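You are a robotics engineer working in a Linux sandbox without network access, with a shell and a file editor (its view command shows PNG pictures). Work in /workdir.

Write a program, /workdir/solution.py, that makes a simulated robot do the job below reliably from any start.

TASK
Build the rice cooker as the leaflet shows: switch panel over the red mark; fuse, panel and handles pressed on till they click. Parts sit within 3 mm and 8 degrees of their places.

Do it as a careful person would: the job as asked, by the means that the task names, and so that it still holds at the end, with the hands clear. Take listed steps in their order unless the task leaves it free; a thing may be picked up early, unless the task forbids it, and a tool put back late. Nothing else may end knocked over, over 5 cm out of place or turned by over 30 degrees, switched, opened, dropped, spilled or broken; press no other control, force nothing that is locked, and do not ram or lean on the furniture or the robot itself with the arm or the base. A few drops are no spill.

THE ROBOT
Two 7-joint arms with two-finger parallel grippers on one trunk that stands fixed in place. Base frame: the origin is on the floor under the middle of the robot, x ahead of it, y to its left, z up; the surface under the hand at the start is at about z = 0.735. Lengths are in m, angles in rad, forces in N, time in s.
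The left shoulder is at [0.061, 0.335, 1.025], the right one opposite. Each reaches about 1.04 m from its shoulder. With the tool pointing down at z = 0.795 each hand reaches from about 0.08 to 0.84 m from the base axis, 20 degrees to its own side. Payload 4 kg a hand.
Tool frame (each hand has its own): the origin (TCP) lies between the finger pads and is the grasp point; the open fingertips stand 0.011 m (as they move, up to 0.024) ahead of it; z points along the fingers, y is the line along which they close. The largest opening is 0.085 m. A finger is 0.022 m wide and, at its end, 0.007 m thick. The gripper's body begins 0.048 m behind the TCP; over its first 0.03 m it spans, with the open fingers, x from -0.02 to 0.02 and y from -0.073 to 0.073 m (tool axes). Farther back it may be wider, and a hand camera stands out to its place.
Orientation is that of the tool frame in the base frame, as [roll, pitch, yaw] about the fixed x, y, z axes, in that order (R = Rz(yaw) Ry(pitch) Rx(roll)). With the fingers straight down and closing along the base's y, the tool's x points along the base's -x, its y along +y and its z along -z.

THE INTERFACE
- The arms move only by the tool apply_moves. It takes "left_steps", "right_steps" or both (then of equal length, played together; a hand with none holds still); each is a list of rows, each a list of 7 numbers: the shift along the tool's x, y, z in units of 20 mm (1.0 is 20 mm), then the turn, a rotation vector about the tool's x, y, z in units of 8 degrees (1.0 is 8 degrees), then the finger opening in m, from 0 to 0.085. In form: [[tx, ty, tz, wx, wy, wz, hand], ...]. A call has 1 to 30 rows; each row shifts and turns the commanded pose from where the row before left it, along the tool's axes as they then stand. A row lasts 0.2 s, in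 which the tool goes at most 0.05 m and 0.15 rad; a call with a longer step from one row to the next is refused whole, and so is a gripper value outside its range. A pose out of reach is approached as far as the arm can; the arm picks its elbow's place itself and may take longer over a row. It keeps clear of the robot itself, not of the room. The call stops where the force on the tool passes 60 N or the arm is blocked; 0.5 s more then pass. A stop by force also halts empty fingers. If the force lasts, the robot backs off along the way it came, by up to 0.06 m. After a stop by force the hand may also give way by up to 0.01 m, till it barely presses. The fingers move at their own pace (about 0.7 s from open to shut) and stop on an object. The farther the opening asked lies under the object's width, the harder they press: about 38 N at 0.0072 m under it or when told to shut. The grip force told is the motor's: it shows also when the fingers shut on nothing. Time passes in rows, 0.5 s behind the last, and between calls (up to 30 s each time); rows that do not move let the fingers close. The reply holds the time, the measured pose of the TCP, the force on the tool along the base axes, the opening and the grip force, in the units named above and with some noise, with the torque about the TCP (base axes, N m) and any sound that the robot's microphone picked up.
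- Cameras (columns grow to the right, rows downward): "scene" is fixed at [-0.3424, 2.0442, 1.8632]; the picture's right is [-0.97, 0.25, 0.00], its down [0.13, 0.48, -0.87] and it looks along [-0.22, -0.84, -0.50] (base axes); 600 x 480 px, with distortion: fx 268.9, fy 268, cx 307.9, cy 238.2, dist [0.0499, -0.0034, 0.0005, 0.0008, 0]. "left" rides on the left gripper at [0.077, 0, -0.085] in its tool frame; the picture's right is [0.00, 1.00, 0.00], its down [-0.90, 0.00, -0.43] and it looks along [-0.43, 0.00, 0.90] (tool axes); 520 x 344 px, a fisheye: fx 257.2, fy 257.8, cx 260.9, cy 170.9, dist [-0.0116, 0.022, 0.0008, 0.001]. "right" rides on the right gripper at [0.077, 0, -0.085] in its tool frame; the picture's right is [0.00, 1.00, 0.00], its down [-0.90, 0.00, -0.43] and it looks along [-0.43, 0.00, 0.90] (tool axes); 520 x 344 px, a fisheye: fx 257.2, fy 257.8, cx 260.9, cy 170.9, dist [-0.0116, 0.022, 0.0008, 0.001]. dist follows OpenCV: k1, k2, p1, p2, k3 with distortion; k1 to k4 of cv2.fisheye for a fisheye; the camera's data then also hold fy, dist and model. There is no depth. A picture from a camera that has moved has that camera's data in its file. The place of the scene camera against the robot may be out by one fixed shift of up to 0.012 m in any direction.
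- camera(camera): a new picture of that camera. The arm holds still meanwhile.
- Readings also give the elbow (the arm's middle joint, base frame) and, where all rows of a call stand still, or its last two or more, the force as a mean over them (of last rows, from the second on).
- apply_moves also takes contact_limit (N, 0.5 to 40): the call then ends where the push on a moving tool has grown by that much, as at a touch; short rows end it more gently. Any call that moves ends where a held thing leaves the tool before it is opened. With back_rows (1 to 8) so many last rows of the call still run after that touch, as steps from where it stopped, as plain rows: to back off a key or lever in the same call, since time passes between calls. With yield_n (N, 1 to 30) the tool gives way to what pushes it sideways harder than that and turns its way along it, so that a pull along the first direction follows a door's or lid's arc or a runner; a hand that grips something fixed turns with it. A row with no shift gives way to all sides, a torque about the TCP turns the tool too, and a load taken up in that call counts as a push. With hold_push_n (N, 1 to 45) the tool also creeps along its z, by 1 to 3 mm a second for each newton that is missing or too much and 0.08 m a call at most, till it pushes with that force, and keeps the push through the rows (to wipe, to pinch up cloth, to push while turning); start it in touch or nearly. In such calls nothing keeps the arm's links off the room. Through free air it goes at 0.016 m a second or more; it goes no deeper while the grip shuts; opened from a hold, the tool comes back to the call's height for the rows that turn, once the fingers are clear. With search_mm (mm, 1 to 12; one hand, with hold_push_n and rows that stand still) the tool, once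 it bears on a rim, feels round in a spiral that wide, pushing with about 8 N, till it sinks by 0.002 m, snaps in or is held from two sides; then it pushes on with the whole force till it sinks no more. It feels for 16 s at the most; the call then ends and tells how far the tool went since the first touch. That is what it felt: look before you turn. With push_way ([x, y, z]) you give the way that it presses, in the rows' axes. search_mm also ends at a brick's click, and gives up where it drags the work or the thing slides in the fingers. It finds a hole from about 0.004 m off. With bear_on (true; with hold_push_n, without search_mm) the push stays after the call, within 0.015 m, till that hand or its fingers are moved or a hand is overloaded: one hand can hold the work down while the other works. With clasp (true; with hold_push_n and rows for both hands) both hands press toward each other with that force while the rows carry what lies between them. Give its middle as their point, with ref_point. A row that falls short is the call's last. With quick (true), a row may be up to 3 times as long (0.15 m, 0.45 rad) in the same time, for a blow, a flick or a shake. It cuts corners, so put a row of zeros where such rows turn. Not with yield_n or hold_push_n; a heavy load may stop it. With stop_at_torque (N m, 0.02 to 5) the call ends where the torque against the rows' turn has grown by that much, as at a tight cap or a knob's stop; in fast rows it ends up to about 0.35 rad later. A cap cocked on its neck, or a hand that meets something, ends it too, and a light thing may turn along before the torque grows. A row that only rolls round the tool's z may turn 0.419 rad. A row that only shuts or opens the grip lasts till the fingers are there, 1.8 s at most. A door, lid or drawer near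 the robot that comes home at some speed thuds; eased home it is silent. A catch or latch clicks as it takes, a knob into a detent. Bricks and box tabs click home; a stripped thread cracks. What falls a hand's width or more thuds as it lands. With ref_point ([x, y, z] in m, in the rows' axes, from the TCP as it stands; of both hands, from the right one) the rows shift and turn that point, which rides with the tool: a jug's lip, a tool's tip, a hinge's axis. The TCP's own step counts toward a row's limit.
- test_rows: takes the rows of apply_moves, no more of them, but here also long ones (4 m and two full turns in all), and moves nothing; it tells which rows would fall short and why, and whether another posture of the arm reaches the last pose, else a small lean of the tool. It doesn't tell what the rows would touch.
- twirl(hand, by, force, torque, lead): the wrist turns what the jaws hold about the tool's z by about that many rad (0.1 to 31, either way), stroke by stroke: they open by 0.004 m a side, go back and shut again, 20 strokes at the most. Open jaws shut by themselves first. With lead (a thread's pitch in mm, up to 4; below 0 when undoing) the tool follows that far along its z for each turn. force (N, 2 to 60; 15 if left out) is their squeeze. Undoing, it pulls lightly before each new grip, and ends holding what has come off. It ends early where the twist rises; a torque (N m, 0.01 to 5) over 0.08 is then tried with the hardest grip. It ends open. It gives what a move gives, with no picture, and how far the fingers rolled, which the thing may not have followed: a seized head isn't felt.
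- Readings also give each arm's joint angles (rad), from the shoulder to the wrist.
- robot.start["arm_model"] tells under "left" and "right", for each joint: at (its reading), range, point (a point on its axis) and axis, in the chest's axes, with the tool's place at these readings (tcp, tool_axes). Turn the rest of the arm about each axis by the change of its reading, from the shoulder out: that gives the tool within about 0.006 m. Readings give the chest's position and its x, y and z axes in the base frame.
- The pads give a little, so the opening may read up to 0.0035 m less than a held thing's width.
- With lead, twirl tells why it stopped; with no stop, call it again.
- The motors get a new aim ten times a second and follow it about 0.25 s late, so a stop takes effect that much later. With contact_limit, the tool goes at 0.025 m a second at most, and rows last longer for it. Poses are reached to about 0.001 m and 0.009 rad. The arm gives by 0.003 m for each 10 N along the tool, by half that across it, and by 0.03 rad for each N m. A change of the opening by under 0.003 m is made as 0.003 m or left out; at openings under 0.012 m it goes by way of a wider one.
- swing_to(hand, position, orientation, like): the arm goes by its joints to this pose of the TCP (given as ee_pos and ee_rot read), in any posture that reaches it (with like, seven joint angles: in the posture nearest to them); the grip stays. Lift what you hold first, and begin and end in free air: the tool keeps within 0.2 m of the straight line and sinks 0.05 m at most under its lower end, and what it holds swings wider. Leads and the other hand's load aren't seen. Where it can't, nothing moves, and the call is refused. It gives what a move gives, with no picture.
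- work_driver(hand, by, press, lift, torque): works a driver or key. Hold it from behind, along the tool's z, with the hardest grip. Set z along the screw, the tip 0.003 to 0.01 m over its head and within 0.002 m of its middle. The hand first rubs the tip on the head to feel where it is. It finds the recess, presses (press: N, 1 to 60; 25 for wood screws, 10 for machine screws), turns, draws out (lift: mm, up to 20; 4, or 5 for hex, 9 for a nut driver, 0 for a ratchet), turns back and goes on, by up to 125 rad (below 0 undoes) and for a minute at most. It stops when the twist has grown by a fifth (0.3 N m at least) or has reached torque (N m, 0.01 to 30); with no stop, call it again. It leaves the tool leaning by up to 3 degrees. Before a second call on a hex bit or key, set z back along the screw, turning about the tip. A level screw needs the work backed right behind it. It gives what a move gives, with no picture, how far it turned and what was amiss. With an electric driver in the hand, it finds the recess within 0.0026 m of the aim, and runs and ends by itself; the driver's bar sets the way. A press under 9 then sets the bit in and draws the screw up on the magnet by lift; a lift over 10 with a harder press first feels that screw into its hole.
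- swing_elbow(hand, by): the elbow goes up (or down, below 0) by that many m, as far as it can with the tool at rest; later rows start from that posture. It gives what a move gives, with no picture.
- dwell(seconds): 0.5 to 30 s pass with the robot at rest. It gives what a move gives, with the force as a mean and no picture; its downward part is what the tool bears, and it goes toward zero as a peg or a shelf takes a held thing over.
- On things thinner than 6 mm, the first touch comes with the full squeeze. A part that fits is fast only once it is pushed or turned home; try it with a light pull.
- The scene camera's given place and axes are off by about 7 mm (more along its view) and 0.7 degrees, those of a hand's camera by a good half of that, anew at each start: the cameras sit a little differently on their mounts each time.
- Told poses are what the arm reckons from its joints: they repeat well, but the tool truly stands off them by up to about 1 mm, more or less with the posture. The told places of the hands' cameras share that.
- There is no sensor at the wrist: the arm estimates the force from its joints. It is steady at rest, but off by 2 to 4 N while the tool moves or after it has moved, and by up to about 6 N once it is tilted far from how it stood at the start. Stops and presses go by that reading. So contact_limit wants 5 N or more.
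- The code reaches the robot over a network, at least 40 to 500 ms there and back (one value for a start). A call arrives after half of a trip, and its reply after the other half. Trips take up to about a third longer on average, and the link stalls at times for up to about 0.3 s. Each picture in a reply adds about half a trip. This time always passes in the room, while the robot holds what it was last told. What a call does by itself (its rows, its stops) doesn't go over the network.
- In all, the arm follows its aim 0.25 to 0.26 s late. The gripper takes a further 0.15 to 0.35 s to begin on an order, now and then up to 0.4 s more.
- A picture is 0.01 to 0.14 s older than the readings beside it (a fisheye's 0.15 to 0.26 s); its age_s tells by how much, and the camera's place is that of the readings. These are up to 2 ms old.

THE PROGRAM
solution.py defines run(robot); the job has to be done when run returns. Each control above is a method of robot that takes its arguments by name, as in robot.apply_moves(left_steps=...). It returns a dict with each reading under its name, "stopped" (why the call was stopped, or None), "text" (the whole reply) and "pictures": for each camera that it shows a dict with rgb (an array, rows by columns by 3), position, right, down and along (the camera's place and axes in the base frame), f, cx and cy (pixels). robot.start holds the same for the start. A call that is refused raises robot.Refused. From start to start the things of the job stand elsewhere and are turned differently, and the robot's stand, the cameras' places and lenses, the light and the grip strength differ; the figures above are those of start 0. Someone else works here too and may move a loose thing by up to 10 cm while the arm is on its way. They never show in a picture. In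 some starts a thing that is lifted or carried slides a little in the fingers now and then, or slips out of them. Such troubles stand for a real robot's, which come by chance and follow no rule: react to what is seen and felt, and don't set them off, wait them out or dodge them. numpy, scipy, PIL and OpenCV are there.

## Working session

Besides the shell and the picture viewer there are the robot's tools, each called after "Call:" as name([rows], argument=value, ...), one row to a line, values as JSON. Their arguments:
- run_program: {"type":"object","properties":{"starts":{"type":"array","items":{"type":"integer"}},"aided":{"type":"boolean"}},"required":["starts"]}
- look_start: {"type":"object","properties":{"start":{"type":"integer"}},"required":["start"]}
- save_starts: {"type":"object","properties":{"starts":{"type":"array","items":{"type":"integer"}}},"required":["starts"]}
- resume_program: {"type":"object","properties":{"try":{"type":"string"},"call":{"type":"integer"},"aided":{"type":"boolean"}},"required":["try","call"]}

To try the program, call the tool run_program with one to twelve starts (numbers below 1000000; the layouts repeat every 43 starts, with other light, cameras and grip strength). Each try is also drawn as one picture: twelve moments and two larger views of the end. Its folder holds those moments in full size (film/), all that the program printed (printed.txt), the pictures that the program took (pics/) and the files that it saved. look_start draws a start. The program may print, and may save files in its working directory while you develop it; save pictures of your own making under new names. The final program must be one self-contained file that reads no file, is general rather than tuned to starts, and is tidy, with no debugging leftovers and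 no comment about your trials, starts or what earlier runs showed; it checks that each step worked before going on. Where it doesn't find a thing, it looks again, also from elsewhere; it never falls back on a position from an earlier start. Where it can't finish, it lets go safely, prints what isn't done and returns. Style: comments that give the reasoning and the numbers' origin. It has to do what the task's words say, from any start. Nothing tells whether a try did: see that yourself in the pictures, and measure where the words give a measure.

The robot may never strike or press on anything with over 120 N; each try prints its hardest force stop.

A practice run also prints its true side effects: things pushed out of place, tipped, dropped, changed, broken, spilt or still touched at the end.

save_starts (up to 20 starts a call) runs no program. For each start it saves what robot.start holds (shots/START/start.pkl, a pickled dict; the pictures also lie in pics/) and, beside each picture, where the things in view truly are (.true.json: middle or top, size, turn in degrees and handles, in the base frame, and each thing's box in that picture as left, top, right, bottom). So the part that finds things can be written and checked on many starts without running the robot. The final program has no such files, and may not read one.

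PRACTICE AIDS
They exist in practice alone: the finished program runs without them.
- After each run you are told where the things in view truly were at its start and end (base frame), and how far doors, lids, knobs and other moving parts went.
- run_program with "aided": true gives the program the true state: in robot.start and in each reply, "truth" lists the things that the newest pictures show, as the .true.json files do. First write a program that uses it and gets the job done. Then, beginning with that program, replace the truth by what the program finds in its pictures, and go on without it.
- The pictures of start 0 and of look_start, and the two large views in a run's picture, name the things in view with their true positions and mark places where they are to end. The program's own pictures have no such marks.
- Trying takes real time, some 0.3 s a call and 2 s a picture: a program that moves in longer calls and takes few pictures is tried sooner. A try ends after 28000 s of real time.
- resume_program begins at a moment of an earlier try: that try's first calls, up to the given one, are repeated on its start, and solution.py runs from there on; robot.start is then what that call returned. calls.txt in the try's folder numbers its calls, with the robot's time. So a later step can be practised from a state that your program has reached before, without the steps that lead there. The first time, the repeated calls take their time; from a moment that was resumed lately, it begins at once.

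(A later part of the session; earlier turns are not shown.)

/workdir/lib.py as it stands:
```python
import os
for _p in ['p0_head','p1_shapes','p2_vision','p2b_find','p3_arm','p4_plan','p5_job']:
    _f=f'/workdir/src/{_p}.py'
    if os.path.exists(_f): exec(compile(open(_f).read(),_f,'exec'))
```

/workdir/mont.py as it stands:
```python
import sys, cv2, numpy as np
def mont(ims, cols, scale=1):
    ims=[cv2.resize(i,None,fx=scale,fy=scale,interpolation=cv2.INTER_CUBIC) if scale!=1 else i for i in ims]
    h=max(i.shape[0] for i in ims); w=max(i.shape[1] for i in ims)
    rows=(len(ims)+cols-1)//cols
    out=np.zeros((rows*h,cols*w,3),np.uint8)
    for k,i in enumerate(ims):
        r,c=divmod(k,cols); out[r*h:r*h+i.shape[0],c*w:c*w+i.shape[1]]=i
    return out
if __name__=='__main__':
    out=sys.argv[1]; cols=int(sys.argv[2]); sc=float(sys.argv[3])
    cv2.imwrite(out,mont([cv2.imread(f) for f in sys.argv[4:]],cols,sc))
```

View /workdir/v/sheet.png

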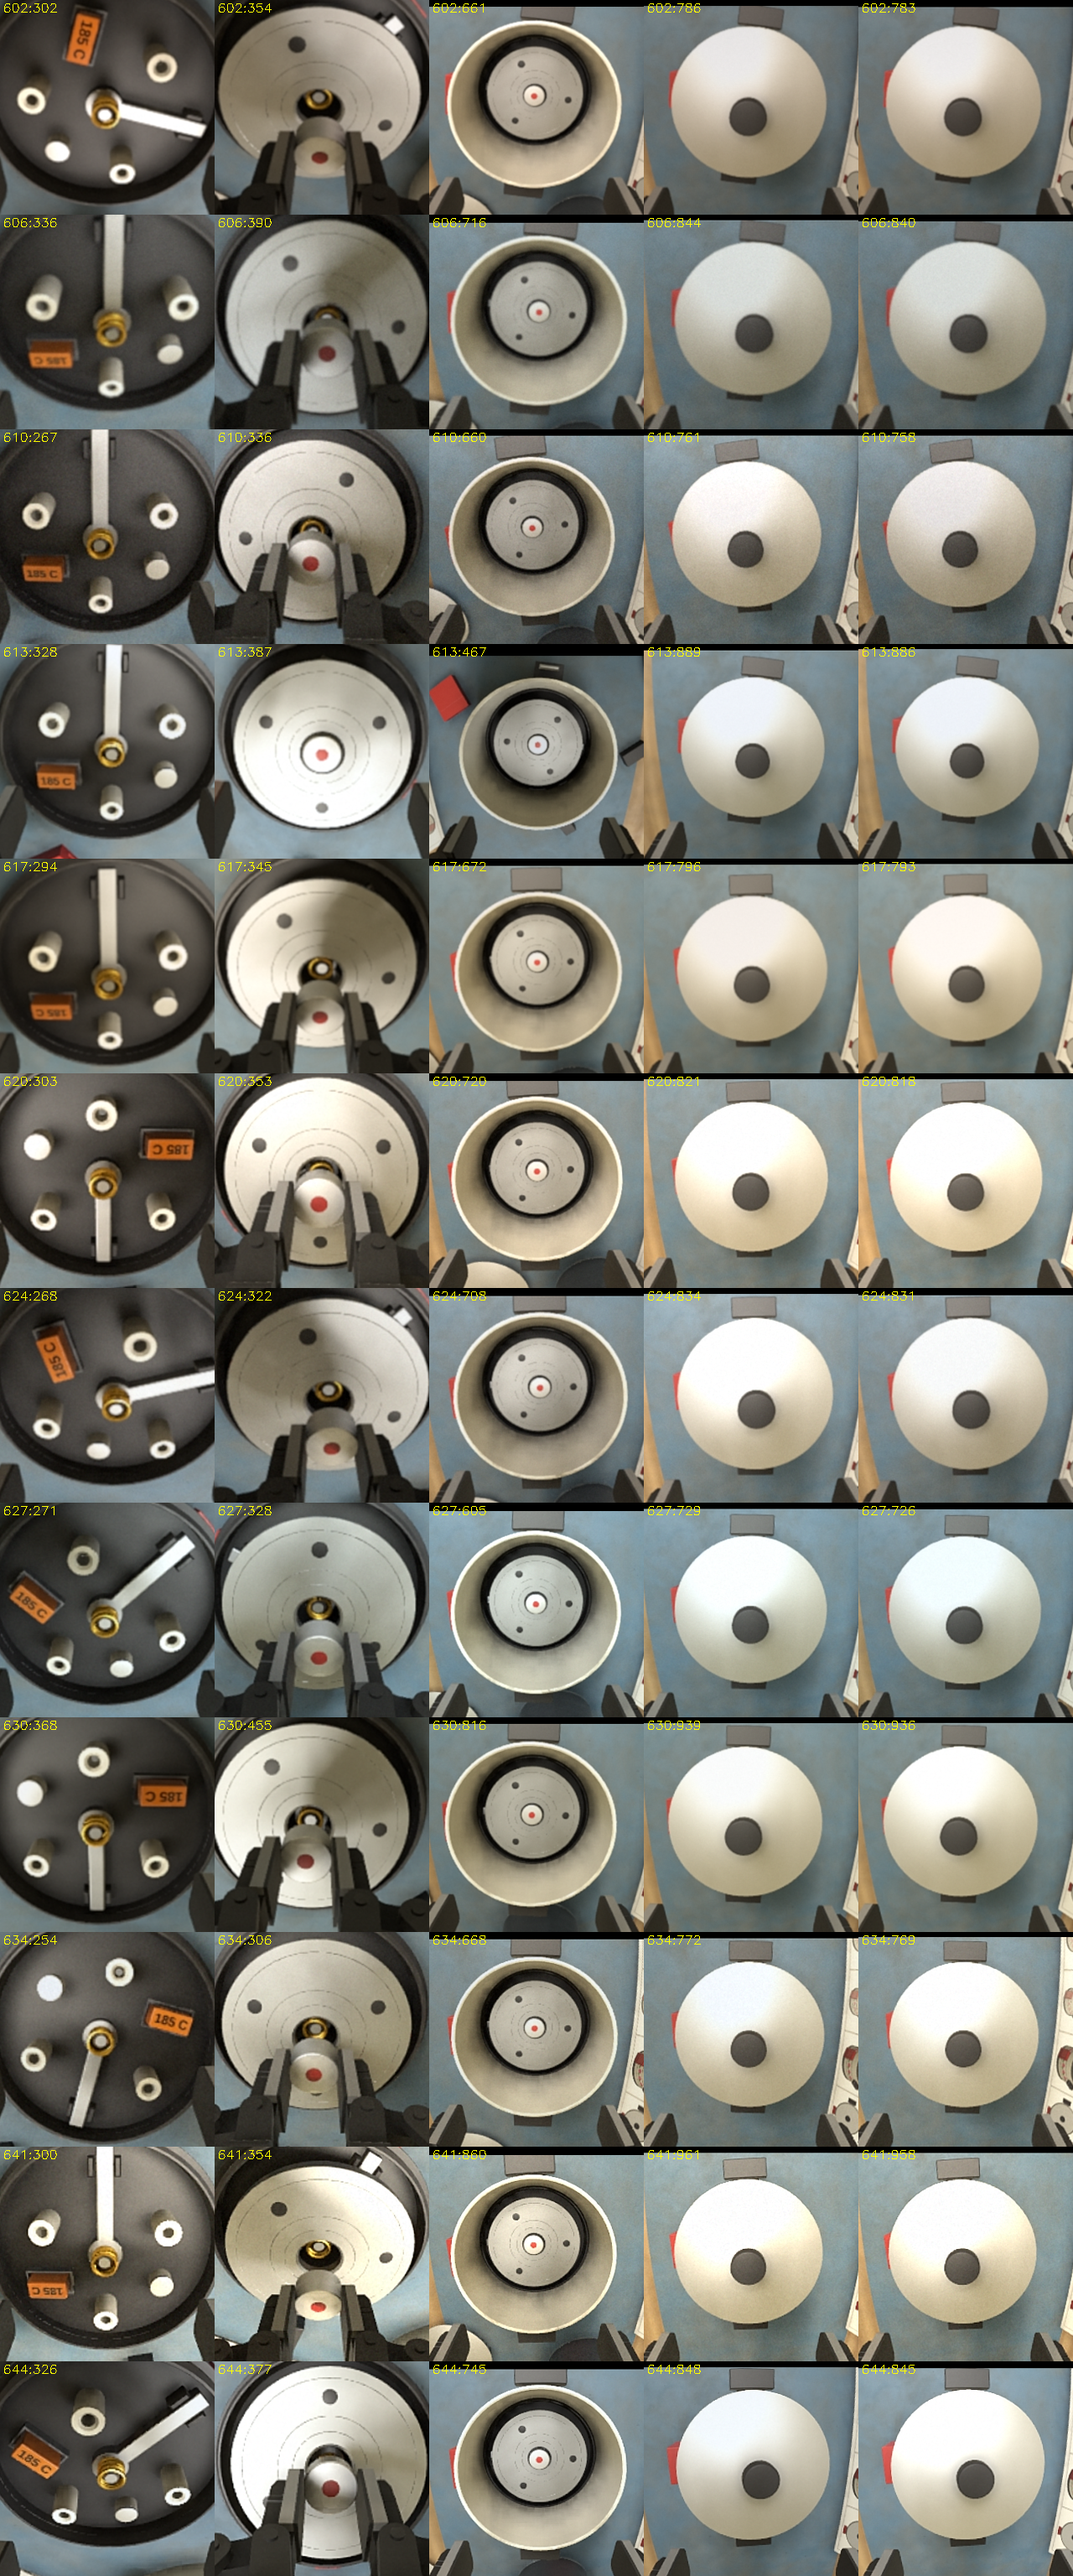

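Call:
run_program(starts=[646,647,648,650,651,652,654,655,657,658,659,661])

```text
start 646: the program ran to its end; ended at 1292 s after 686 calls; force stops 0; side effects: none; picture: runs/069_start646/film.png
truly, at the start (base frame, m): rice cooker base middle [0.595, -0.163, 0.748], turned 1.0 degrees; ceramic post middle [0.392, -0.032, 0.746], turned 78.0 degrees; ceramic post middle [0.69, -0.047, 0.746], turned 53.0 degrees; ceramic post middle [0.366, -0.095, 0.746], turned 35.0 degrees; switch arm middle [0.547, 0.071, 0.739], turned -54.0 degrees; sensor spring middle [0.592, -0.04, 0.741], turned 89.0 degrees; heating plate middle [0.406, 0.203, 0.745], turned -178.0 degrees; pot sensor middle [0.446, -0.092, 0.743], turned 178.0 degrees; rice cooker shell middle [0.701, 0.13, 0.785], turned -90.0 degrees; inner pot middle [0.707, -0.377, 0.78], turned -94.0 degrees; rice cooker lid middle [0.525, -0.355, 0.756], turned -94.0 degrees; thermal fuse middle [0.743, -0.124, 0.741], turned -143.0 degrees; switch panel middle [0.738, -0.236, 0.743], turned -87.0 degrees; side handle middle [0.464, -0.222, 0.744], turned 87.0 degrees; side handle middle [0.506, 0.007, 0.744], turned 104.0 degrees; steel thumb nut middle [0.535, 0.313, 0.741], turned -90.0 degrees
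truly, at the end (base frame, m): rice cooker base middle [0.595, -0.163, 0.748], turned 1.0 degrees; rice cooker shell middle [0.596, -0.171, 0.801], turned 2.0 degrees; inner pot middle [0.595, -0.162, 0.818], turned -92.0 degrees; rice cooker lid middle [0.595, -0.162, 0.877], turned -92.0 degrees; switch panel middle [0.599, -0.253, 0.787], turned 2.0 degrees; side handle middle [0.69, -0.158, 0.83], turned 2.0 degrees; side handle middle [0.501, -0.165, 0.83], turned -178.0 degrees; motor end bell middle [0.525, 0.393, 0.754], turned 0.0 degrees; motor stator middle [0.525, 0.478, 0.753], turned 0.0 degrees; front fan guard middle [0.7, 0.371, 0.754], turned 0.0 degrees; motor rotor middle [0.755, 0.508, 0.8], turned -90.0 degrees; guard cap middle [0.755, 0.581, 0.742], turned -90.0 degrees
The rice cooker is built.

start 647: the program ran to its end; ended at 1309 s after 740 calls; force stops 0; side effects: none; picture: runs/069_start647/film.png
truly, at the start (base frame, m): rice cooker base middle [0.635, -0.089, 0.748], turned -86.0 degrees; ceramic post middle [0.405, 0.075, 0.746], turned 158.0 degrees; ceramic post middle [0.752, -0.171, 0.746], turned 128.0 degrees; ceramic post middle [0.775, -0.043, 0.746], turned -128.0 degrees; switch arm middle [0.49, -0.24, 0.739], turned -1.0 degrees; sensor spring middle [0.683, -0.223, 0.741], turned 172.0 degrees; heating plate middle [0.471, 0.179, 0.745], turned -178.0 degrees; pot sensor middle [0.373, -0.185, 0.743], turned -18.0 degrees; rice cooker shell middle [0.675, 0.123, 0.785], turned -88.0 degrees; inner pot middle [0.715, -0.383, 0.78], turned -90.0 degrees; rice cooker lid middle [0.466, -0.403, 0.756], turned 152.0 degrees; thermal fuse middle [0.447, 0.047, 0.741], turned -175.0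 degrees; switch panel middle [0.547, -0.223, 0.743], turned -95.0 degrees; side handle middle [0.751, -0.247, 0.744], turned -133.0 degrees; side handle middle [0.44, -0.153, 0.744], turned 139.0 degrees; steel thumb nut middle [0.48, 0.313, 0.741], turned -90.0 degrees
truly, at the end (base frame, m): rice cooker base middle [0.636, -0.089, 0.748], turned -86.0 degrees; heating plate middle [0.637, -0.089, 0.764], turned 154.0 degrees; pot sensor middle [0.636, -0.088, 0.771], turned -2.0 degrees; rice cooker shell middle [0.627, -0.09, 0.801], turned -85.0 degrees; inner pot middle [0.636, -0.09, 0.818], turned -85.0 degrees; rice cooker lid middle [0.637, -0.089, 0.877], turned 157.0 degrees; switch panel middle [0.545, -0.096, 0.787], turned -85.0 degrees; side handle middle [0.643, -0.183, 0.83], turned -86.0 degrees; side handle middle [0.628, 0.005, 0.83], turned 95.0 degrees; motor end bell middle [0.525, 0.393, 0.754], turned 0.0 degrees; motor stator middle [0.525, 0.478, 0.753], turned 0.0 degrees; front fan guard middle [0.7, 0.371, 0.754], turned 0.0 degrees; motor rotor middle [0.755, 0.508, 0.8], turned -90.0 degrees; guard cap middle [0.755, 0.581, 0.742], turned -90.0 degrees
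the ceramic post is not where it was; looking again
The rice cooker is built.

start 648: the program ran to its end; ended at 1389 s after 692 calls; force stops 0; side effects: none; picture: runs/069_start648/film.png
truly, at the start (base frame, m): rice cooker base middle [0.605, -0.081, 0.748], turned -96.0 degrees; ceramic post middle [0.447, -0.1, 0.746], turned 25.0 degrees; ceramic post middle [0.332, -0.259, 0.746], turned 54.0 degrees; ceramic post middle [0.48, -0.181, 0.746], turned 170.0 degrees; switch arm middle [0.358, -0.116, 0.739], turned -62.0 degrees; sensor spring middle [0.683, -0.25, 0.741], turned 24.0 degrees; heating plate middle [0.341, 0.12, 0.745], turned 111.0 degrees; pot sensor middle [0.433, -0.219, 0.743], turned 137.0 degrees; rice cooker shell middle [0.685, 0.155, 0.785], turned -82.0 degrees; inner pot middle [0.711, -0.359, 0.78], turned -89.0 degrees; rice cooker lid middle [0.528, -0.36, 0.756], turned -90.0 degrees; thermal fuse middle [0.732, -0.108, 0.741], turned -44.0 degrees; switch panel middle [0.658, -0.202, 0.763], turned 2.0 degrees; side handle middle [0.733, -0.179, 0.744], turned -162.0 degrees; side handle middle [0.547, -0.218, 0.744], turned -99.0 degrees; steel thumb nut middle [0.535, 0.313, 0.741], turned -90.0 degrees
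truly, at the end (base frame, m): rice cooker base middle [0.605, -0.081, 0.748], turned -96.0 degrees; switch arm middle [0.578, -0.078, 0.747], turned -96.0 degrees; heating plate middle [0.606, -0.081, 0.764], turned 143.0 degrees; pot sensor middle [0.606, -0.08, 0.771], turned 132.0 degrees; rice cooker shell middle [0.596, -0.079, 0.801], turned -97.0 degrees; inner pot middle [0.605, -0.08, 0.818], turned -97.0 degrees; rice cooker lid middle [0.606, -0.08, 0.877], turned -97.0 degrees; switch panel middle [0.514, -0.07, 0.787], turned -97.0 degrees; side handle middle [0.594, -0.174, 0.83], turned -97.0 degrees; motor end bell middle [0.525, 0.393, 0.754], turned 0.0 degrees; motor stator middle [0.525, 0.478, 0.753], turned 0.0 degrees; steel thumb nut middle [0.48, 0.313, 0.741], turned -90.0 degrees; steel thumb nut middle [0.535, 0.313, 0.741], turned -90.0 degrees; front fan guard middle [0.7, 0.371, 0.754], turned 0.0 degrees; motor rotor middle [0.755, 0.508, 0.8], turned -90.0 degrees; guard cap middle [0.755, 0.581, 0.742], turned -90.0 degrees
The rice cooker is built.

start 650: the program ran to its end; ended at 1424 s after 781 calls; force stops 0; side effects: none; picture: runs/069_start650/film.png
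truly, at the start (base frame, m): rice cooker base middle [0.605, -0.099, 0.748], turned -90.0 degrees; ceramic post middle [0.44, -0.114, 0.746], turned 84.0 degrees; ceramic post middle [0.575, -0.228, 0.746], turned 152.0 degrees; ceramic post middle [0.45, 0.055, 0.746], turned 47.0 degrees; switch arm middle [0.364, -0.139, 0.739], turned 24.0 degrees; sensor spring middle [0.724, -0.015, 0.741], turned -44.0 degrees; heating plate middle [0.445, 0.185, 0.745], turned -67.0 degrees; pot sensor middle [0.745, -0.147, 0.743], turned -49.0 degrees; rice cooker shell middle [0.693, 0.14, 0.785], turned -92.0 degrees; inner pot middle [0.708, -0.368, 0.78], turned -91.0 degrees; rice cooker lid middle [0.354, -0.35, 0.756], turned 92.0 degrees; thermal fuse middle [0.536, 0.035, 0.741], turned 4.0 degrees; switch panel middle [0.72, -0.236, 0.743], turned 137.0 degrees; side handle middle [0.435, -0.018, 0.744], turned 13.0 degrees; side handle middle [0.508, -0.222, 0.744], turned -63.0 degrees; steel thumb nut middle [0.535, 0.313, 0.741], turned -90.0 degrees
truly, at the end (base frame, m): rice cooker base middle [0.606, -0.099, 0.748], turned -90.0 degrees; heating plate middle [0.607, -0.098, 0.764], turned -90.0 degrees; rice cooker shell middle [0.597, -0.098, 0.801], turned -90.0 degrees; inner pot middle [0.606, -0.098, 0.818], turned -92.0 degrees; rice cooker lid middle [0.607, -0.098, 0.877], turned 92.0 degrees; switch panel middle [0.515, -0.099, 0.787], turned -90.0 degrees; side handle middle [0.607, -0.193, 0.83], turned -90.0 degrees; motor end bell middle [0.525, 0.393, 0.754], turned 0.0 degrees; motor stator middle [0.525, 0.478, 0.753], turned 0.0 degrees; steel thumb nut middle [0.48, 0.313, 0.741], turned -90.0 degrees; steel thumb nut middle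 [0.535, 0.313, 0.741], turned -90.0 degrees; front fan guard middle [0.7, 0.371, 0.754], turned 0.0 degrees; motor rotor middle [0.755, 0.508, 0.8], turned -90.0 degrees; guard cap middle [0.755, 0.581, 0.742], turned -90.0 degrees
The rice cooker is built.

start 651: the program ran to its end; ended at 1500 s after 788 calls; force stops 0; side effects: none; picture: runs/069_start651/film.png
truly, at the start (base frame, m): rice cooker base middle [0.614, -0.105, 0.748], turned -90.0 degrees; ceramic post middle [0.508, -0.083, 0.746], turned 165.0 degrees; ceramic post middle [0.388, -0.126, 0.746], turned -87.0 degrees; ceramic post middle [0.734, -0.249, 0.746], turned 50.0 degrees; switch arm middle [0.477, -0.192, 0.739], turned -114.0 degrees; sensor spring middle [0.408, -0.022, 0.741], turned -162.0 degrees; heating plate middle [0.474, 0.191, 0.745], turned 12.0 degrees; pot sensor middle [0.746, -0.088, 0.743], turned 18.0 degrees; rice cooker shell middle [0.679, 0.161, 0.785], turned -86.0 degrees; inner pot middle [0.687, -0.376, 0.78], turned -97.0 degrees; rice cooker lid middle [0.427, -0.351, 0.756], turned 137.0 degrees; thermal fuse middle [0.615, 0.018, 0.741], turned 176.0 degrees; switch panel middle [0.681, -0.244, 0.743], turned 167.0 degrees; side handle middle [0.458, 0.05, 0.744], turned 78.0 degrees; side handle middle [0.603, -0.24, 0.744], turned 120.0 degrees; steel thumb nut middle [0.535, 0.313, 0.741], turned -90.0 degrees
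truly, at the end (base frame, m): rice cooker base middle [0.615, -0.105, 0.748], turned -90.0 degrees; rice cooker shell middle [0.606, -0.105, 0.801], turned -91.0 degrees; inner pot middle [0.615, -0.105, 0.818], turned -98.0 degrees; rice cooker lid middle [0.614, -0.105, 0.877], turned 136.0 degrees; switch panel middle [0.523, -0.104, 0.787], turned -91.0 degrees; side handle middle [0.613, -0.2, 0.83], turned 89.0 degrees; motor end bell middle [0.525, 0.393, 0.754], turned 0.0 degrees; motor stator middle [0.525, 0.478, 0.753], turned 0.0 degrees; steel thumb nut middle [0.535, 0.313, 0.741], turned -90.0 degrees; front fan guard middle [0.7, 0.371, 0.754], turned 0.0 degrees; motor rotor middle [0.755, 0.508, 0.8], turned -90.0 degrees; guard cap middle [0.755, 0.581, 0.742], turned -90.0 degrees
The rice cooker is built.

start 652: the program ran to its end; ended at 1532 s after 786 calls; force stops 0; side effects: none; picture: runs/069_start652/film.png
truly, at the start (base frame, m): rice cooker base middle [0.614, -0.105, 0.748], turned -90.0 degrees; ceramic post middle [0.4, 0.104, 0.746], turned -19.0 degrees; ceramic post middle [0.545, 0.109, 0.746], turned 28.0 degrees; ceramic post middle [0.72, 0.018, 0.746], turned -148.0 degrees; switch arm middle [0.485, -0.126, 0.739], turned -6.0 degrees; sensor spring middle [0.663, -0.218, 0.741], turned 94.0 degrees; heating plate middle [0.503, 0.209, 0.745], turned 171.0 degrees; pot sensor middle [0.518, -0.227, 0.743], turned -114.0 degrees; rice cooker shell middle [0.69, 0.159, 0.785], turned -90.0 degrees; inner pot middle [0.692, -0.365, 0.78], turned -102.0 degrees; rice cooker lid middle [0.343, -0.298, 0.756], turned -139.0 degrees; thermal fuse middle [0.76, -0.129, 0.741], turned -133.0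 degrees; switch panel middle [0.768, -0.234, 0.743], turned -92.0 degrees; side handle middle [0.484, 0.048, 0.744], turned 127.0 degrees; side handle middle [0.416, -0.092, 0.744], turned 1.0 degrees; steel thumb nut middle [0.535, 0.313, 0.741], turned -90.0 degrees
truly, at the end (base frame, m): rice cooker base middle [0.615, -0.104, 0.748], turned -90.0 degrees; heating plate middle [0.616, -0.105, 0.764], turned 150.0 degrees; pot sensor middle [0.616, -0.105, 0.771], turned -116.0 degrees; rice cooker shell middle [0.607, -0.105, 0.801], turned -89.0 degrees; inner pot middle [0.616, -0.105, 0.818], turned -97.0 degrees; rice cooker lid middle [0.616, -0.105, 0.877], turned -153.0 degrees; switch panel middle [0.525, -0.107, 0.787], turned -89.0 degrees; side handle middle [0.614, -0.01, 0.83], turned 92.0 degrees; side handle middle [0.618, -0.199, 0.83], turned -90.0 degrees; motor end bell middle [0.525, 0.393, 0.754], turned 0.0 degrees; motor stator middle [0.525, 0.478, 0.753], turned 0.0 degrees; front fan guard middle [0.7, 0.371, 0.754], turned 0.0 degrees; motor rotor middle [0.755, 0.508, 0.8], turned -90.0 degrees; guard cap middle [0.755, 0.581, 0.742], turned -90.0 degrees
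the fingers did not close on the thermal fuse; looking again
The rice cooker is built.

start 654: the program ran to its end; ended at 1831 s after 947 calls; force stops 0; side effects: none; picture: runs/069_start654/film.png
truly, at the start (base frame, m): rice cooker base middle [0.614, -0.105, 0.748], turned -90.0 degrees; ceramic post middle [0.644, -0.235, 0.746], turned -75.0 degrees; ceramic post middle [0.364, 0.024, 0.746], turned 166.0 degrees; ceramic post middle [0.424, -0.09, 0.746], turned 111.0 degrees; switch arm middle [0.439, -0.153, 0.739], turned -116.0 degrees; sensor spring middle [0.714, -0.273, 0.741], turned -92.0 degrees; heating plate middle [0.442, 0.154, 0.745], turned 160.0 degrees; pot sensor middle [0.499, -0.051, 0.743], turned 8.0 degrees; rice cooker shell middle [0.694, 0.149, 0.785], turned -90.0 degrees; inner pot middle [0.674, -0.395, 0.78], turned 176.0 degrees; rice cooker lid middle [0.362, -0.341, 0.756], turned 0.0 degrees; thermal fuse middle [0.446, -0.015, 0.741], turned 141.0 degrees; switch panel middle [0.739, -0.155, 0.743], turned -68.0 degrees; side handle middle [0.372, -0.063, 0.744], turned 48.0 degrees; side handle middle [0.548, -0.227, 0.744], turned 130.0 degrees; steel thumb nut middle [0.48, 0.313, 0.741], turned -90.0 degrees
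truly, at the end (base frame, m): rice cooker base middle [0.615, -0.105, 0.748], turned -90.0 degrees; heating plate middle [0.616, -0.105, 0.764], turned 151.0 degrees; rice cooker shell middle [0.607, -0.105, 0.801], turned -89.0 degrees; inner pot middle [0.616, -0.105, 0.818], turned 178.0 degrees; rice cooker lid middle [0.616, -0.105, 0.877], turned 2.0 degrees; switch panel middle [0.524, -0.107, 0.787], turned -89.0 degrees; side handle middle [0.618, -0.199, 0.83], turned 91.0 degrees; motor end bell middle [0.525, 0.393, 0.754], turned 0.0 degrees; motor stator middle [0.525, 0.478, 0.753], turned 0.0 degrees; steel thumb nut middle [0.535, 0.313, 0.741], turned -90.0 degrees; front fan guard middle [0.7, 0.371, 0.754], turned 0.0 degrees; motor rotor middle [0.755, 0.508, 0.8], turned -90.0 degrees; guard cap middle [0.755, 0.581, 0.742], turned -90.0 degrees
the side handle is not where it was; looking again
the switch panel has slipped out of the fingers; looking again
The rice cooker is built.

start 655: the program ran to its end; ended at 1469 s after 765 calls; force stops 0; side effects: none; picture: runs/069_start655/film.png
truly, at the start (base frame, m): rice cooker base middle [0.612, -0.104, 0.748], turned -93.0 degrees; ceramic post middle [0.745, -0.114, 0.746], turned 4.0 degrees; ceramic post middle [0.499, -0.056, 0.746], turned -108.0 degrees; ceramic post middle [0.413, 0.121, 0.746], turned -72.0 degrees; switch arm middle [0.379, -0.111, 0.739], turned 108.0 degrees; sensor spring middle [0.583, -0.222, 0.741], turned 7.0 degrees; heating plate middle [0.53, 0.161, 0.745], turned -90.0 degrees; pot sensor middle [0.699, -0.234, 0.743], turned -168.0 degrees; rice cooker shell middle [0.701, 0.13, 0.785], turned -90.0 degrees; inner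 pot middle [0.681, -0.389, 0.78], turned -89.0 degrees; rice cooker lid middle [0.373, -0.345, 0.756], turned 82.0 degrees; thermal fuse middle [0.761, -0.274, 0.741], turned 11.0 degrees; switch panel middle [0.481, -0.171, 0.743], turned -98.0 degrees; side handle middle [0.538, 0.034, 0.744], turned -8.0 degrees; side handle middle [0.507, -0.249, 0.744], turned 106.0 degrees; steel thumb nut middle [0.535, 0.313, 0.741], turned -90.0 degrees
truly, at the end (base frame, m): rice cooker base middle [0.613, -0.104, 0.748], turned -92.0 degrees; heating plate middle [0.614, -0.104, 0.764], turned -93.0 degrees; rice cooker shell middle [0.605, -0.104, 0.801], turned -92.0 degrees; inner pot middle [0.614, -0.104, 0.818], turned -92.0 degrees; rice cooker lid middle [0.614, -0.104, 0.877], turned 80.0 degrees; switch panel middle [0.523, -0.1, 0.787], turned -92.0 degrees; side handle middle [0.618, -0.009, 0.83], turned -91.0 degrees; motor end bell middle [0.525, 0.393, 0.754], turned 0.0 degrees; motor stator middle [0.525, 0.478, 0.753], turned 0.0 degrees; steel thumb nut middle [0.535, 0.313, 0.741], turned -90.0 degrees; front fan guard middle [0.7, 0.371, 0.754], turned 0.0 degrees; motor rotor middle [0.755, 0.508, 0.8], turned -90.0 degrees; guard cap middle [0.755, 0.581, 0.742], turned -90.0 degrees
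The rice cooker is built.

start 657: the program ran to its end; ended at 1551 s after 784 calls; force stops 0; side effects: none; picture: runs/069_start657/film.png
truly, at the start (base frame, m): rice cooker base middle [0.592, -0.158, 0.748], turned -180.0 degrees; ceramic post middle [0.445, -0.195, 0.746], turned -64.0 degrees; ceramic post middle [0.737, -0.147, 0.746], turned -16.0 degrees; ceramic post middle [0.608, 0.024, 0.746], turned 43.0 degrees; switch arm middle [0.609, -0.286, 0.739], turned -101.0 degrees; sensor spring middle [0.707, -0.076, 0.741], turned -131.0 degrees; heating plate middle [0.504, 0.144, 0.745], turned -57.0 degrees; rice cooker shell middle [0.741, 0.089, 0.785], turned -93.0 degrees; inner pot middle [0.765, -0.41, 0.78], turned -90.0 degrees; rice cooker lid middle [0.586, -0.444, 0.756], turned 96.0 degrees; thermal fuse middle [0.711, -0.259, 0.741], turned 17.0 degrees; switch panel middle [0.509, -0.29, 0.743], turned 104.0 degrees; side handle middle [0.55, 0.004, 0.744], turned 166.0 degrees; side handle middle [0.457, -0.097, 0.744], turned 97.0 degrees; steel thumb nut middle [0.53, 0.263, 0.741], turned -90.0 degrees; steel thumb nut middle [0.585, 0.263, 0.741], turned -90.0 degrees
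truly, at the end (base frame, m): rice cooker base middle [0.593, -0.158, 0.748], turned -179.0 degrees; heating plate middle [0.593, -0.159, 0.764], turned -59.0 degrees; rice cooker shell middle [0.593, -0.149, 0.801], turned -179.0 degrees; inner pot middle [0.594, -0.159, 0.818], turned -89.0 degrees; rice cooker lid middle [0.593, -0.159, 0.877], turned 97.0 degrees; switch panel middle [0.591, -0.067, 0.787], turned -179.0 degrees; side handle middle [0.499, -0.161, 0.83], turned -179.0 degrees; motor end bell middle [0.575, 0.343, 0.754], turned 0.0 degrees; motor stator middle [0.575, 0.428, 0.753], turned 0.0 degrees; front fan guard middle [0.75, 0.321, 0.754], turned 0.0 degrees; motor rotor middle [0.805, 0.458, 0.8], turned -90.0 degrees; guard cap middle [0.805, 0.531, 0.742], turned -90.0 degrees
The rice cooker is built.

start 658: the program ran to its end; ended at 1439 s after 787 calls; force stops 0; side effects: none; picture: runs/069_start658/film.png
truly, at the start (base frame, m): rice cooker base middle [0.652, -0.105, 0.748], turned -90.0 degrees; ceramic post middle [0.384, 0.031, 0.746], turned 150.0 degrees; ceramic post middle [0.538, -0.181, 0.746], turned -27.0 degrees; ceramic post middle [0.606, 0.006, 0.746], turned 176.0 degrees; switch arm middle [0.617, -0.332, 0.739], turned 41.0 degrees; sensor spring middle [0.766, -0.157, 0.741], turned 143.0 degrees; heating plate middle [0.568, 0.157, 0.745], turned -81.0 degrees; pot sensor middle [0.694, -0.234, 0.743], turned -88.0 degrees; rice cooker shell middle [0.742, 0.125, 0.785], turned -90.0 degrees; inner pot middle [0.762, -0.357, 0.78], turned -88.0 degrees; rice cooker lid middle [0.438, -0.371, 0.756], turned -155.0 degrees; thermal fuse middle [0.788, -0.01, 0.741],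 turned 48.0 degrees; switch panel middle [0.802, -0.058, 0.743], turned 152.0 degrees; side handle middle [0.536, -0.015, 0.744], turned 169.0 degrees; side handle middle [0.444, 0.01, 0.744], turned -60.0 degrees; steel thumb nut middle [0.53, 0.313, 0.741], turned -90.0 degrees
truly, at the end (base frame, m): rice cooker base middle [0.652, -0.104, 0.748], turned -89.0 degrees; heating plate middle [0.653, -0.104, 0.764], turned -89.0 degrees; rice cooker shell middle [0.644, -0.105, 0.801], turned -88.0 degrees; inner pot middle [0.653, -0.105, 0.818], turned -87.0 degrees; rice cooker lid middle [0.653, -0.104, 0.877], turned -154.0 degrees; switch panel middle [0.562, -0.107, 0.787], turned -88.0 degrees; side handle middle [0.656, -0.199, 0.83], turned 91.0 degrees; motor end bell middle [0.575, 0.393, 0.754], turned 0.0 degrees; motor stator middle [0.575, 0.478, 0.753], turned 0.0 degrees; steel thumb nut middle [0.585, 0.313, 0.741], turned -90.0 degrees; front fan guard middle [0.75, 0.371, 0.754], turned 0.0 degrees; motor rotor middle [0.805, 0.508, 0.8], turned -90.0 degrees; guard cap middle [0.805, 0.581, 0.742], turned -90.0 degrees
the sensor spring is not where it was; looking again
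The rice cooker is built.

start 659: the program ran to its end; ended at 1370 s after 800 calls; force stops 0; side effects: none; picture: runs/069_start659/film.png
truly, at the start (base frame, m): rice cooker base middle [0.614, -0.205, 0.748], turned -90.0 degrees; ceramic post middle [0.498, -0.086, 0.746], turned 113.0 degrees; ceramic post middle [0.554, -0.322, 0.746], turned 152.0 degrees; ceramic post middle [0.501, -0.038, 0.746], turned -69.0 degrees; switch arm middle [0.482, -0.226, 0.739], turned 0.0 degrees; sensor spring middle [0.501, -0.141, 0.741], turned -49.0 degrees; heating plate middle [0.444, 0.093, 0.745], turned -3.0 degrees; pot sensor middle [0.658, -0.335, 0.743], turned 120.0 degrees; rice cooker shell middle [0.673, 0.048, 0.785], turned -93.0 degrees; inner pot middle [0.715, -0.46, 0.78], turned -90.0 degrees; rice cooker lid middle [0.535, -0.442, 0.756], turned -86.0 degrees; thermal fuse middle [0.757, -0.209, 0.741], turned -174.0 degrees; switch panel middle [0.409, -0.266, 0.743], turned -20.0 degrees; side handle middle [0.39, -0.18, 0.744], turned -18.0 degrees; side handle middle [0.382, -0.396, 0.744], turned 21.0 degrees; steel thumb nut middle [0.48, 0.213, 0.741], turned -90.0 degrees
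truly, at the end (base frame, m): rice cooker base middle [0.615, -0.205, 0.748], turned -90.0 degrees; rice cooker shell middle [0.605, -0.205, 0.801], turned -90.0 degrees; inner pot middle [0.614, -0.206, 0.818], turned -90.0 degrees; rice cooker lid middle [0.614, -0.206, 0.877], turned -85.0 degrees; switch panel middle [0.523, -0.206, 0.787], turned -90.0 degrees; side handle middle [0.614, -0.111, 0.83], turned -90.0 degrees; side handle middle [0.615, -0.3, 0.83], turned 90.0 degrees; motor end bell middle [0.525, 0.293, 0.754], turned 0.0 degrees; motor stator middle [0.525, 0.378, 0.753], turned 0.0 degrees; steel thumb nut middle [0.535, 0.213, 0.741], turned -90.0 degrees; front fan guard middle [0.7, 0.271, 0.754], turned 0.0 degrees; motor rotor middle [0.755, 0.408, 0.8], turned -90.0 degrees; guard cap middle [0.755, 0.481, 0.742], turned -90.0 degrees
the thermal fuse has slipped out of the fingers; looking again
The rice cooker is built.

start 661: the program ran to its end; ended at 1242 s after 699 calls; force stops 0; side effects: none; picture: runs/069_start661/film.png
truly, at the start (base frame, m): rice cooker base middle [0.626, -0.11, 0.748], turned -110.0 degrees; ceramic post middle [0.465, 0.028, 0.746], turned -145.0 degrees; ceramic post middle [0.355, -0.145, 0.746], turned 2.0 degrees; ceramic post middle [0.438, -0.008, 0.746], turned 123.0 degrees; switch arm middle [0.491, -0.207, 0.739], turned -4.0 degrees; sensor spring middle [0.524, -0.274, 0.741], turned -144.0 degrees; heating plate middle [0.433, 0.155, 0.745], turned 141.0 degrees; pot sensor middle [0.766, -0.181, 0.743], turned 26.0 degrees; rice cooker shell middle [0.688, 0.123, 0.785], turned -93.0 degrees; inner pot middle [0.715, -0.36, 0.78], turned -90.0 degrees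; rice cooker lid middle [0.534, -0.388, 0.756], turned 96.0 degrees; thermal fuse middle [0.748, -0.252, 0.741], turned 4.0 degrees; switch panel middle [0.417, -0.303, 0.743], turned 165.0 degrees; side handle middle [0.415, -0.163, 0.744], turned -160.0 degrees; side handle middle [0.384, -0.222, 0.744], turned 112.0 degrees; steel thumb nut middle [0.535, 0.313, 0.741], turned -90.0 degrees
truly, at the end (base frame, m): rice cooker base middle [0.626, -0.11, 0.748], turned -110.0 degrees; heating plate middle [0.627, -0.11, 0.764], turned 131.0 degrees; pot sensor middle [0.627, -0.11, 0.771], turned 38.0 degrees; rice cooker shell middle [0.617, -0.107, 0.801], turned -109.0 degrees; inner pot middle [0.626, -0.11, 0.818], turned -94.0 degrees; rice cooker lid middle [0.626, -0.111, 0.877], turned 97.0 degrees; switch panel middle [0.539, -0.08, 0.787], turned -108.0 degrees; side handle middle [0.594, -0.199, 0.83], turned -109.0 degrees; side handle middle [0.657, -0.021, 0.83], turned 71.0 degrees; motor end bell middle [0.525, 0.393, 0.754], turned 0.0 degrees; motor stator middle [0.525, 0.478, 0.753], turned 0.0 degrees; steel thumb nut middle [0.48, 0.313, 0.741], turned -90.0 degrees; spacer sleeve middle [0.48, 0.543, 0.741], turned -90.0 degrees; steel thumb nut middle [0.535, 0.313, 0.741], turned -90.0 degrees; front fan guard middle [0.7, 0.371, 0.754], turned 0.0 degrees; motor rotor middle [0.755, 0.508, 0.8], turned -90.0 degrees
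The rice cooker is built.
```

```bash
cd /workdir && python sheet.py 69; cat v/dry1.txt v/dry2.txt | grep -v "ok $" | cut -c1-200 | tail -n +1 | grep -v "^[0-9]* [12] "; cat v/dry1.txt v/dry2.txt | wc -l
```

```text
42 4 349s 8 ok {'no grip could bring the ceramic post to its seat': 1}
33 4 33s 5 ok {'the right hand has no clear way': 1}
28 4 33s 4 ok {'no grip could bring the switch panel to its seat': 1}
22 4 1s 0 FAIL CRASH 
121
```

View /workdir/v/sheet.png

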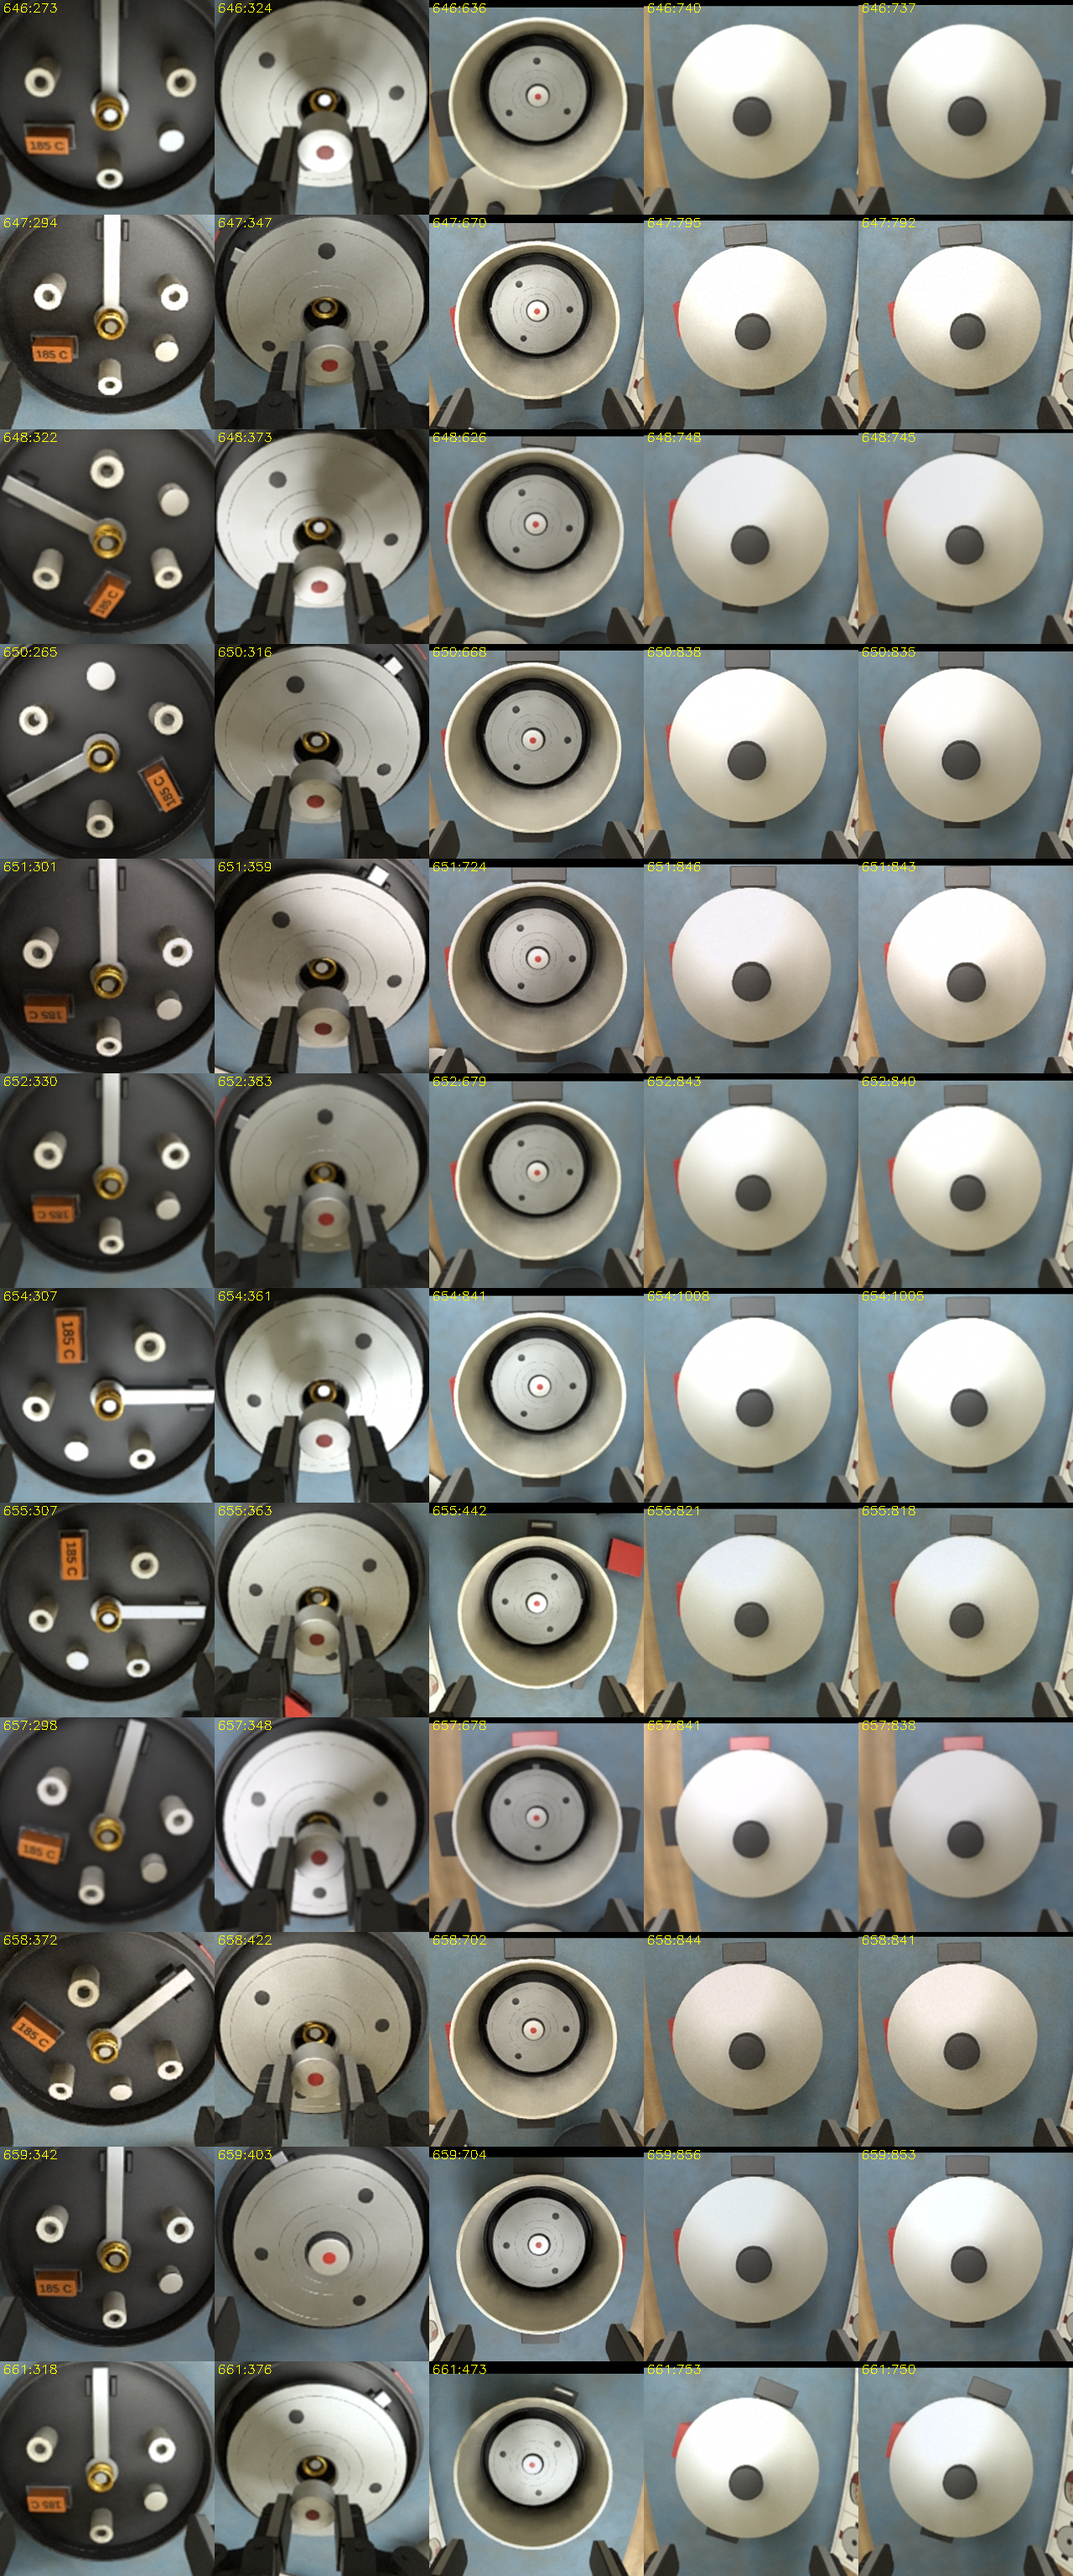

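```bash
cd /workdir && pkill -f dry.py; md5sum solution.py final_068.py
```

```text
6c5f95ae22cbe228a7336873a3515ee1  solution.py
6c5f95ae22cbe228a7336873a3515ee1  final_068.py
```

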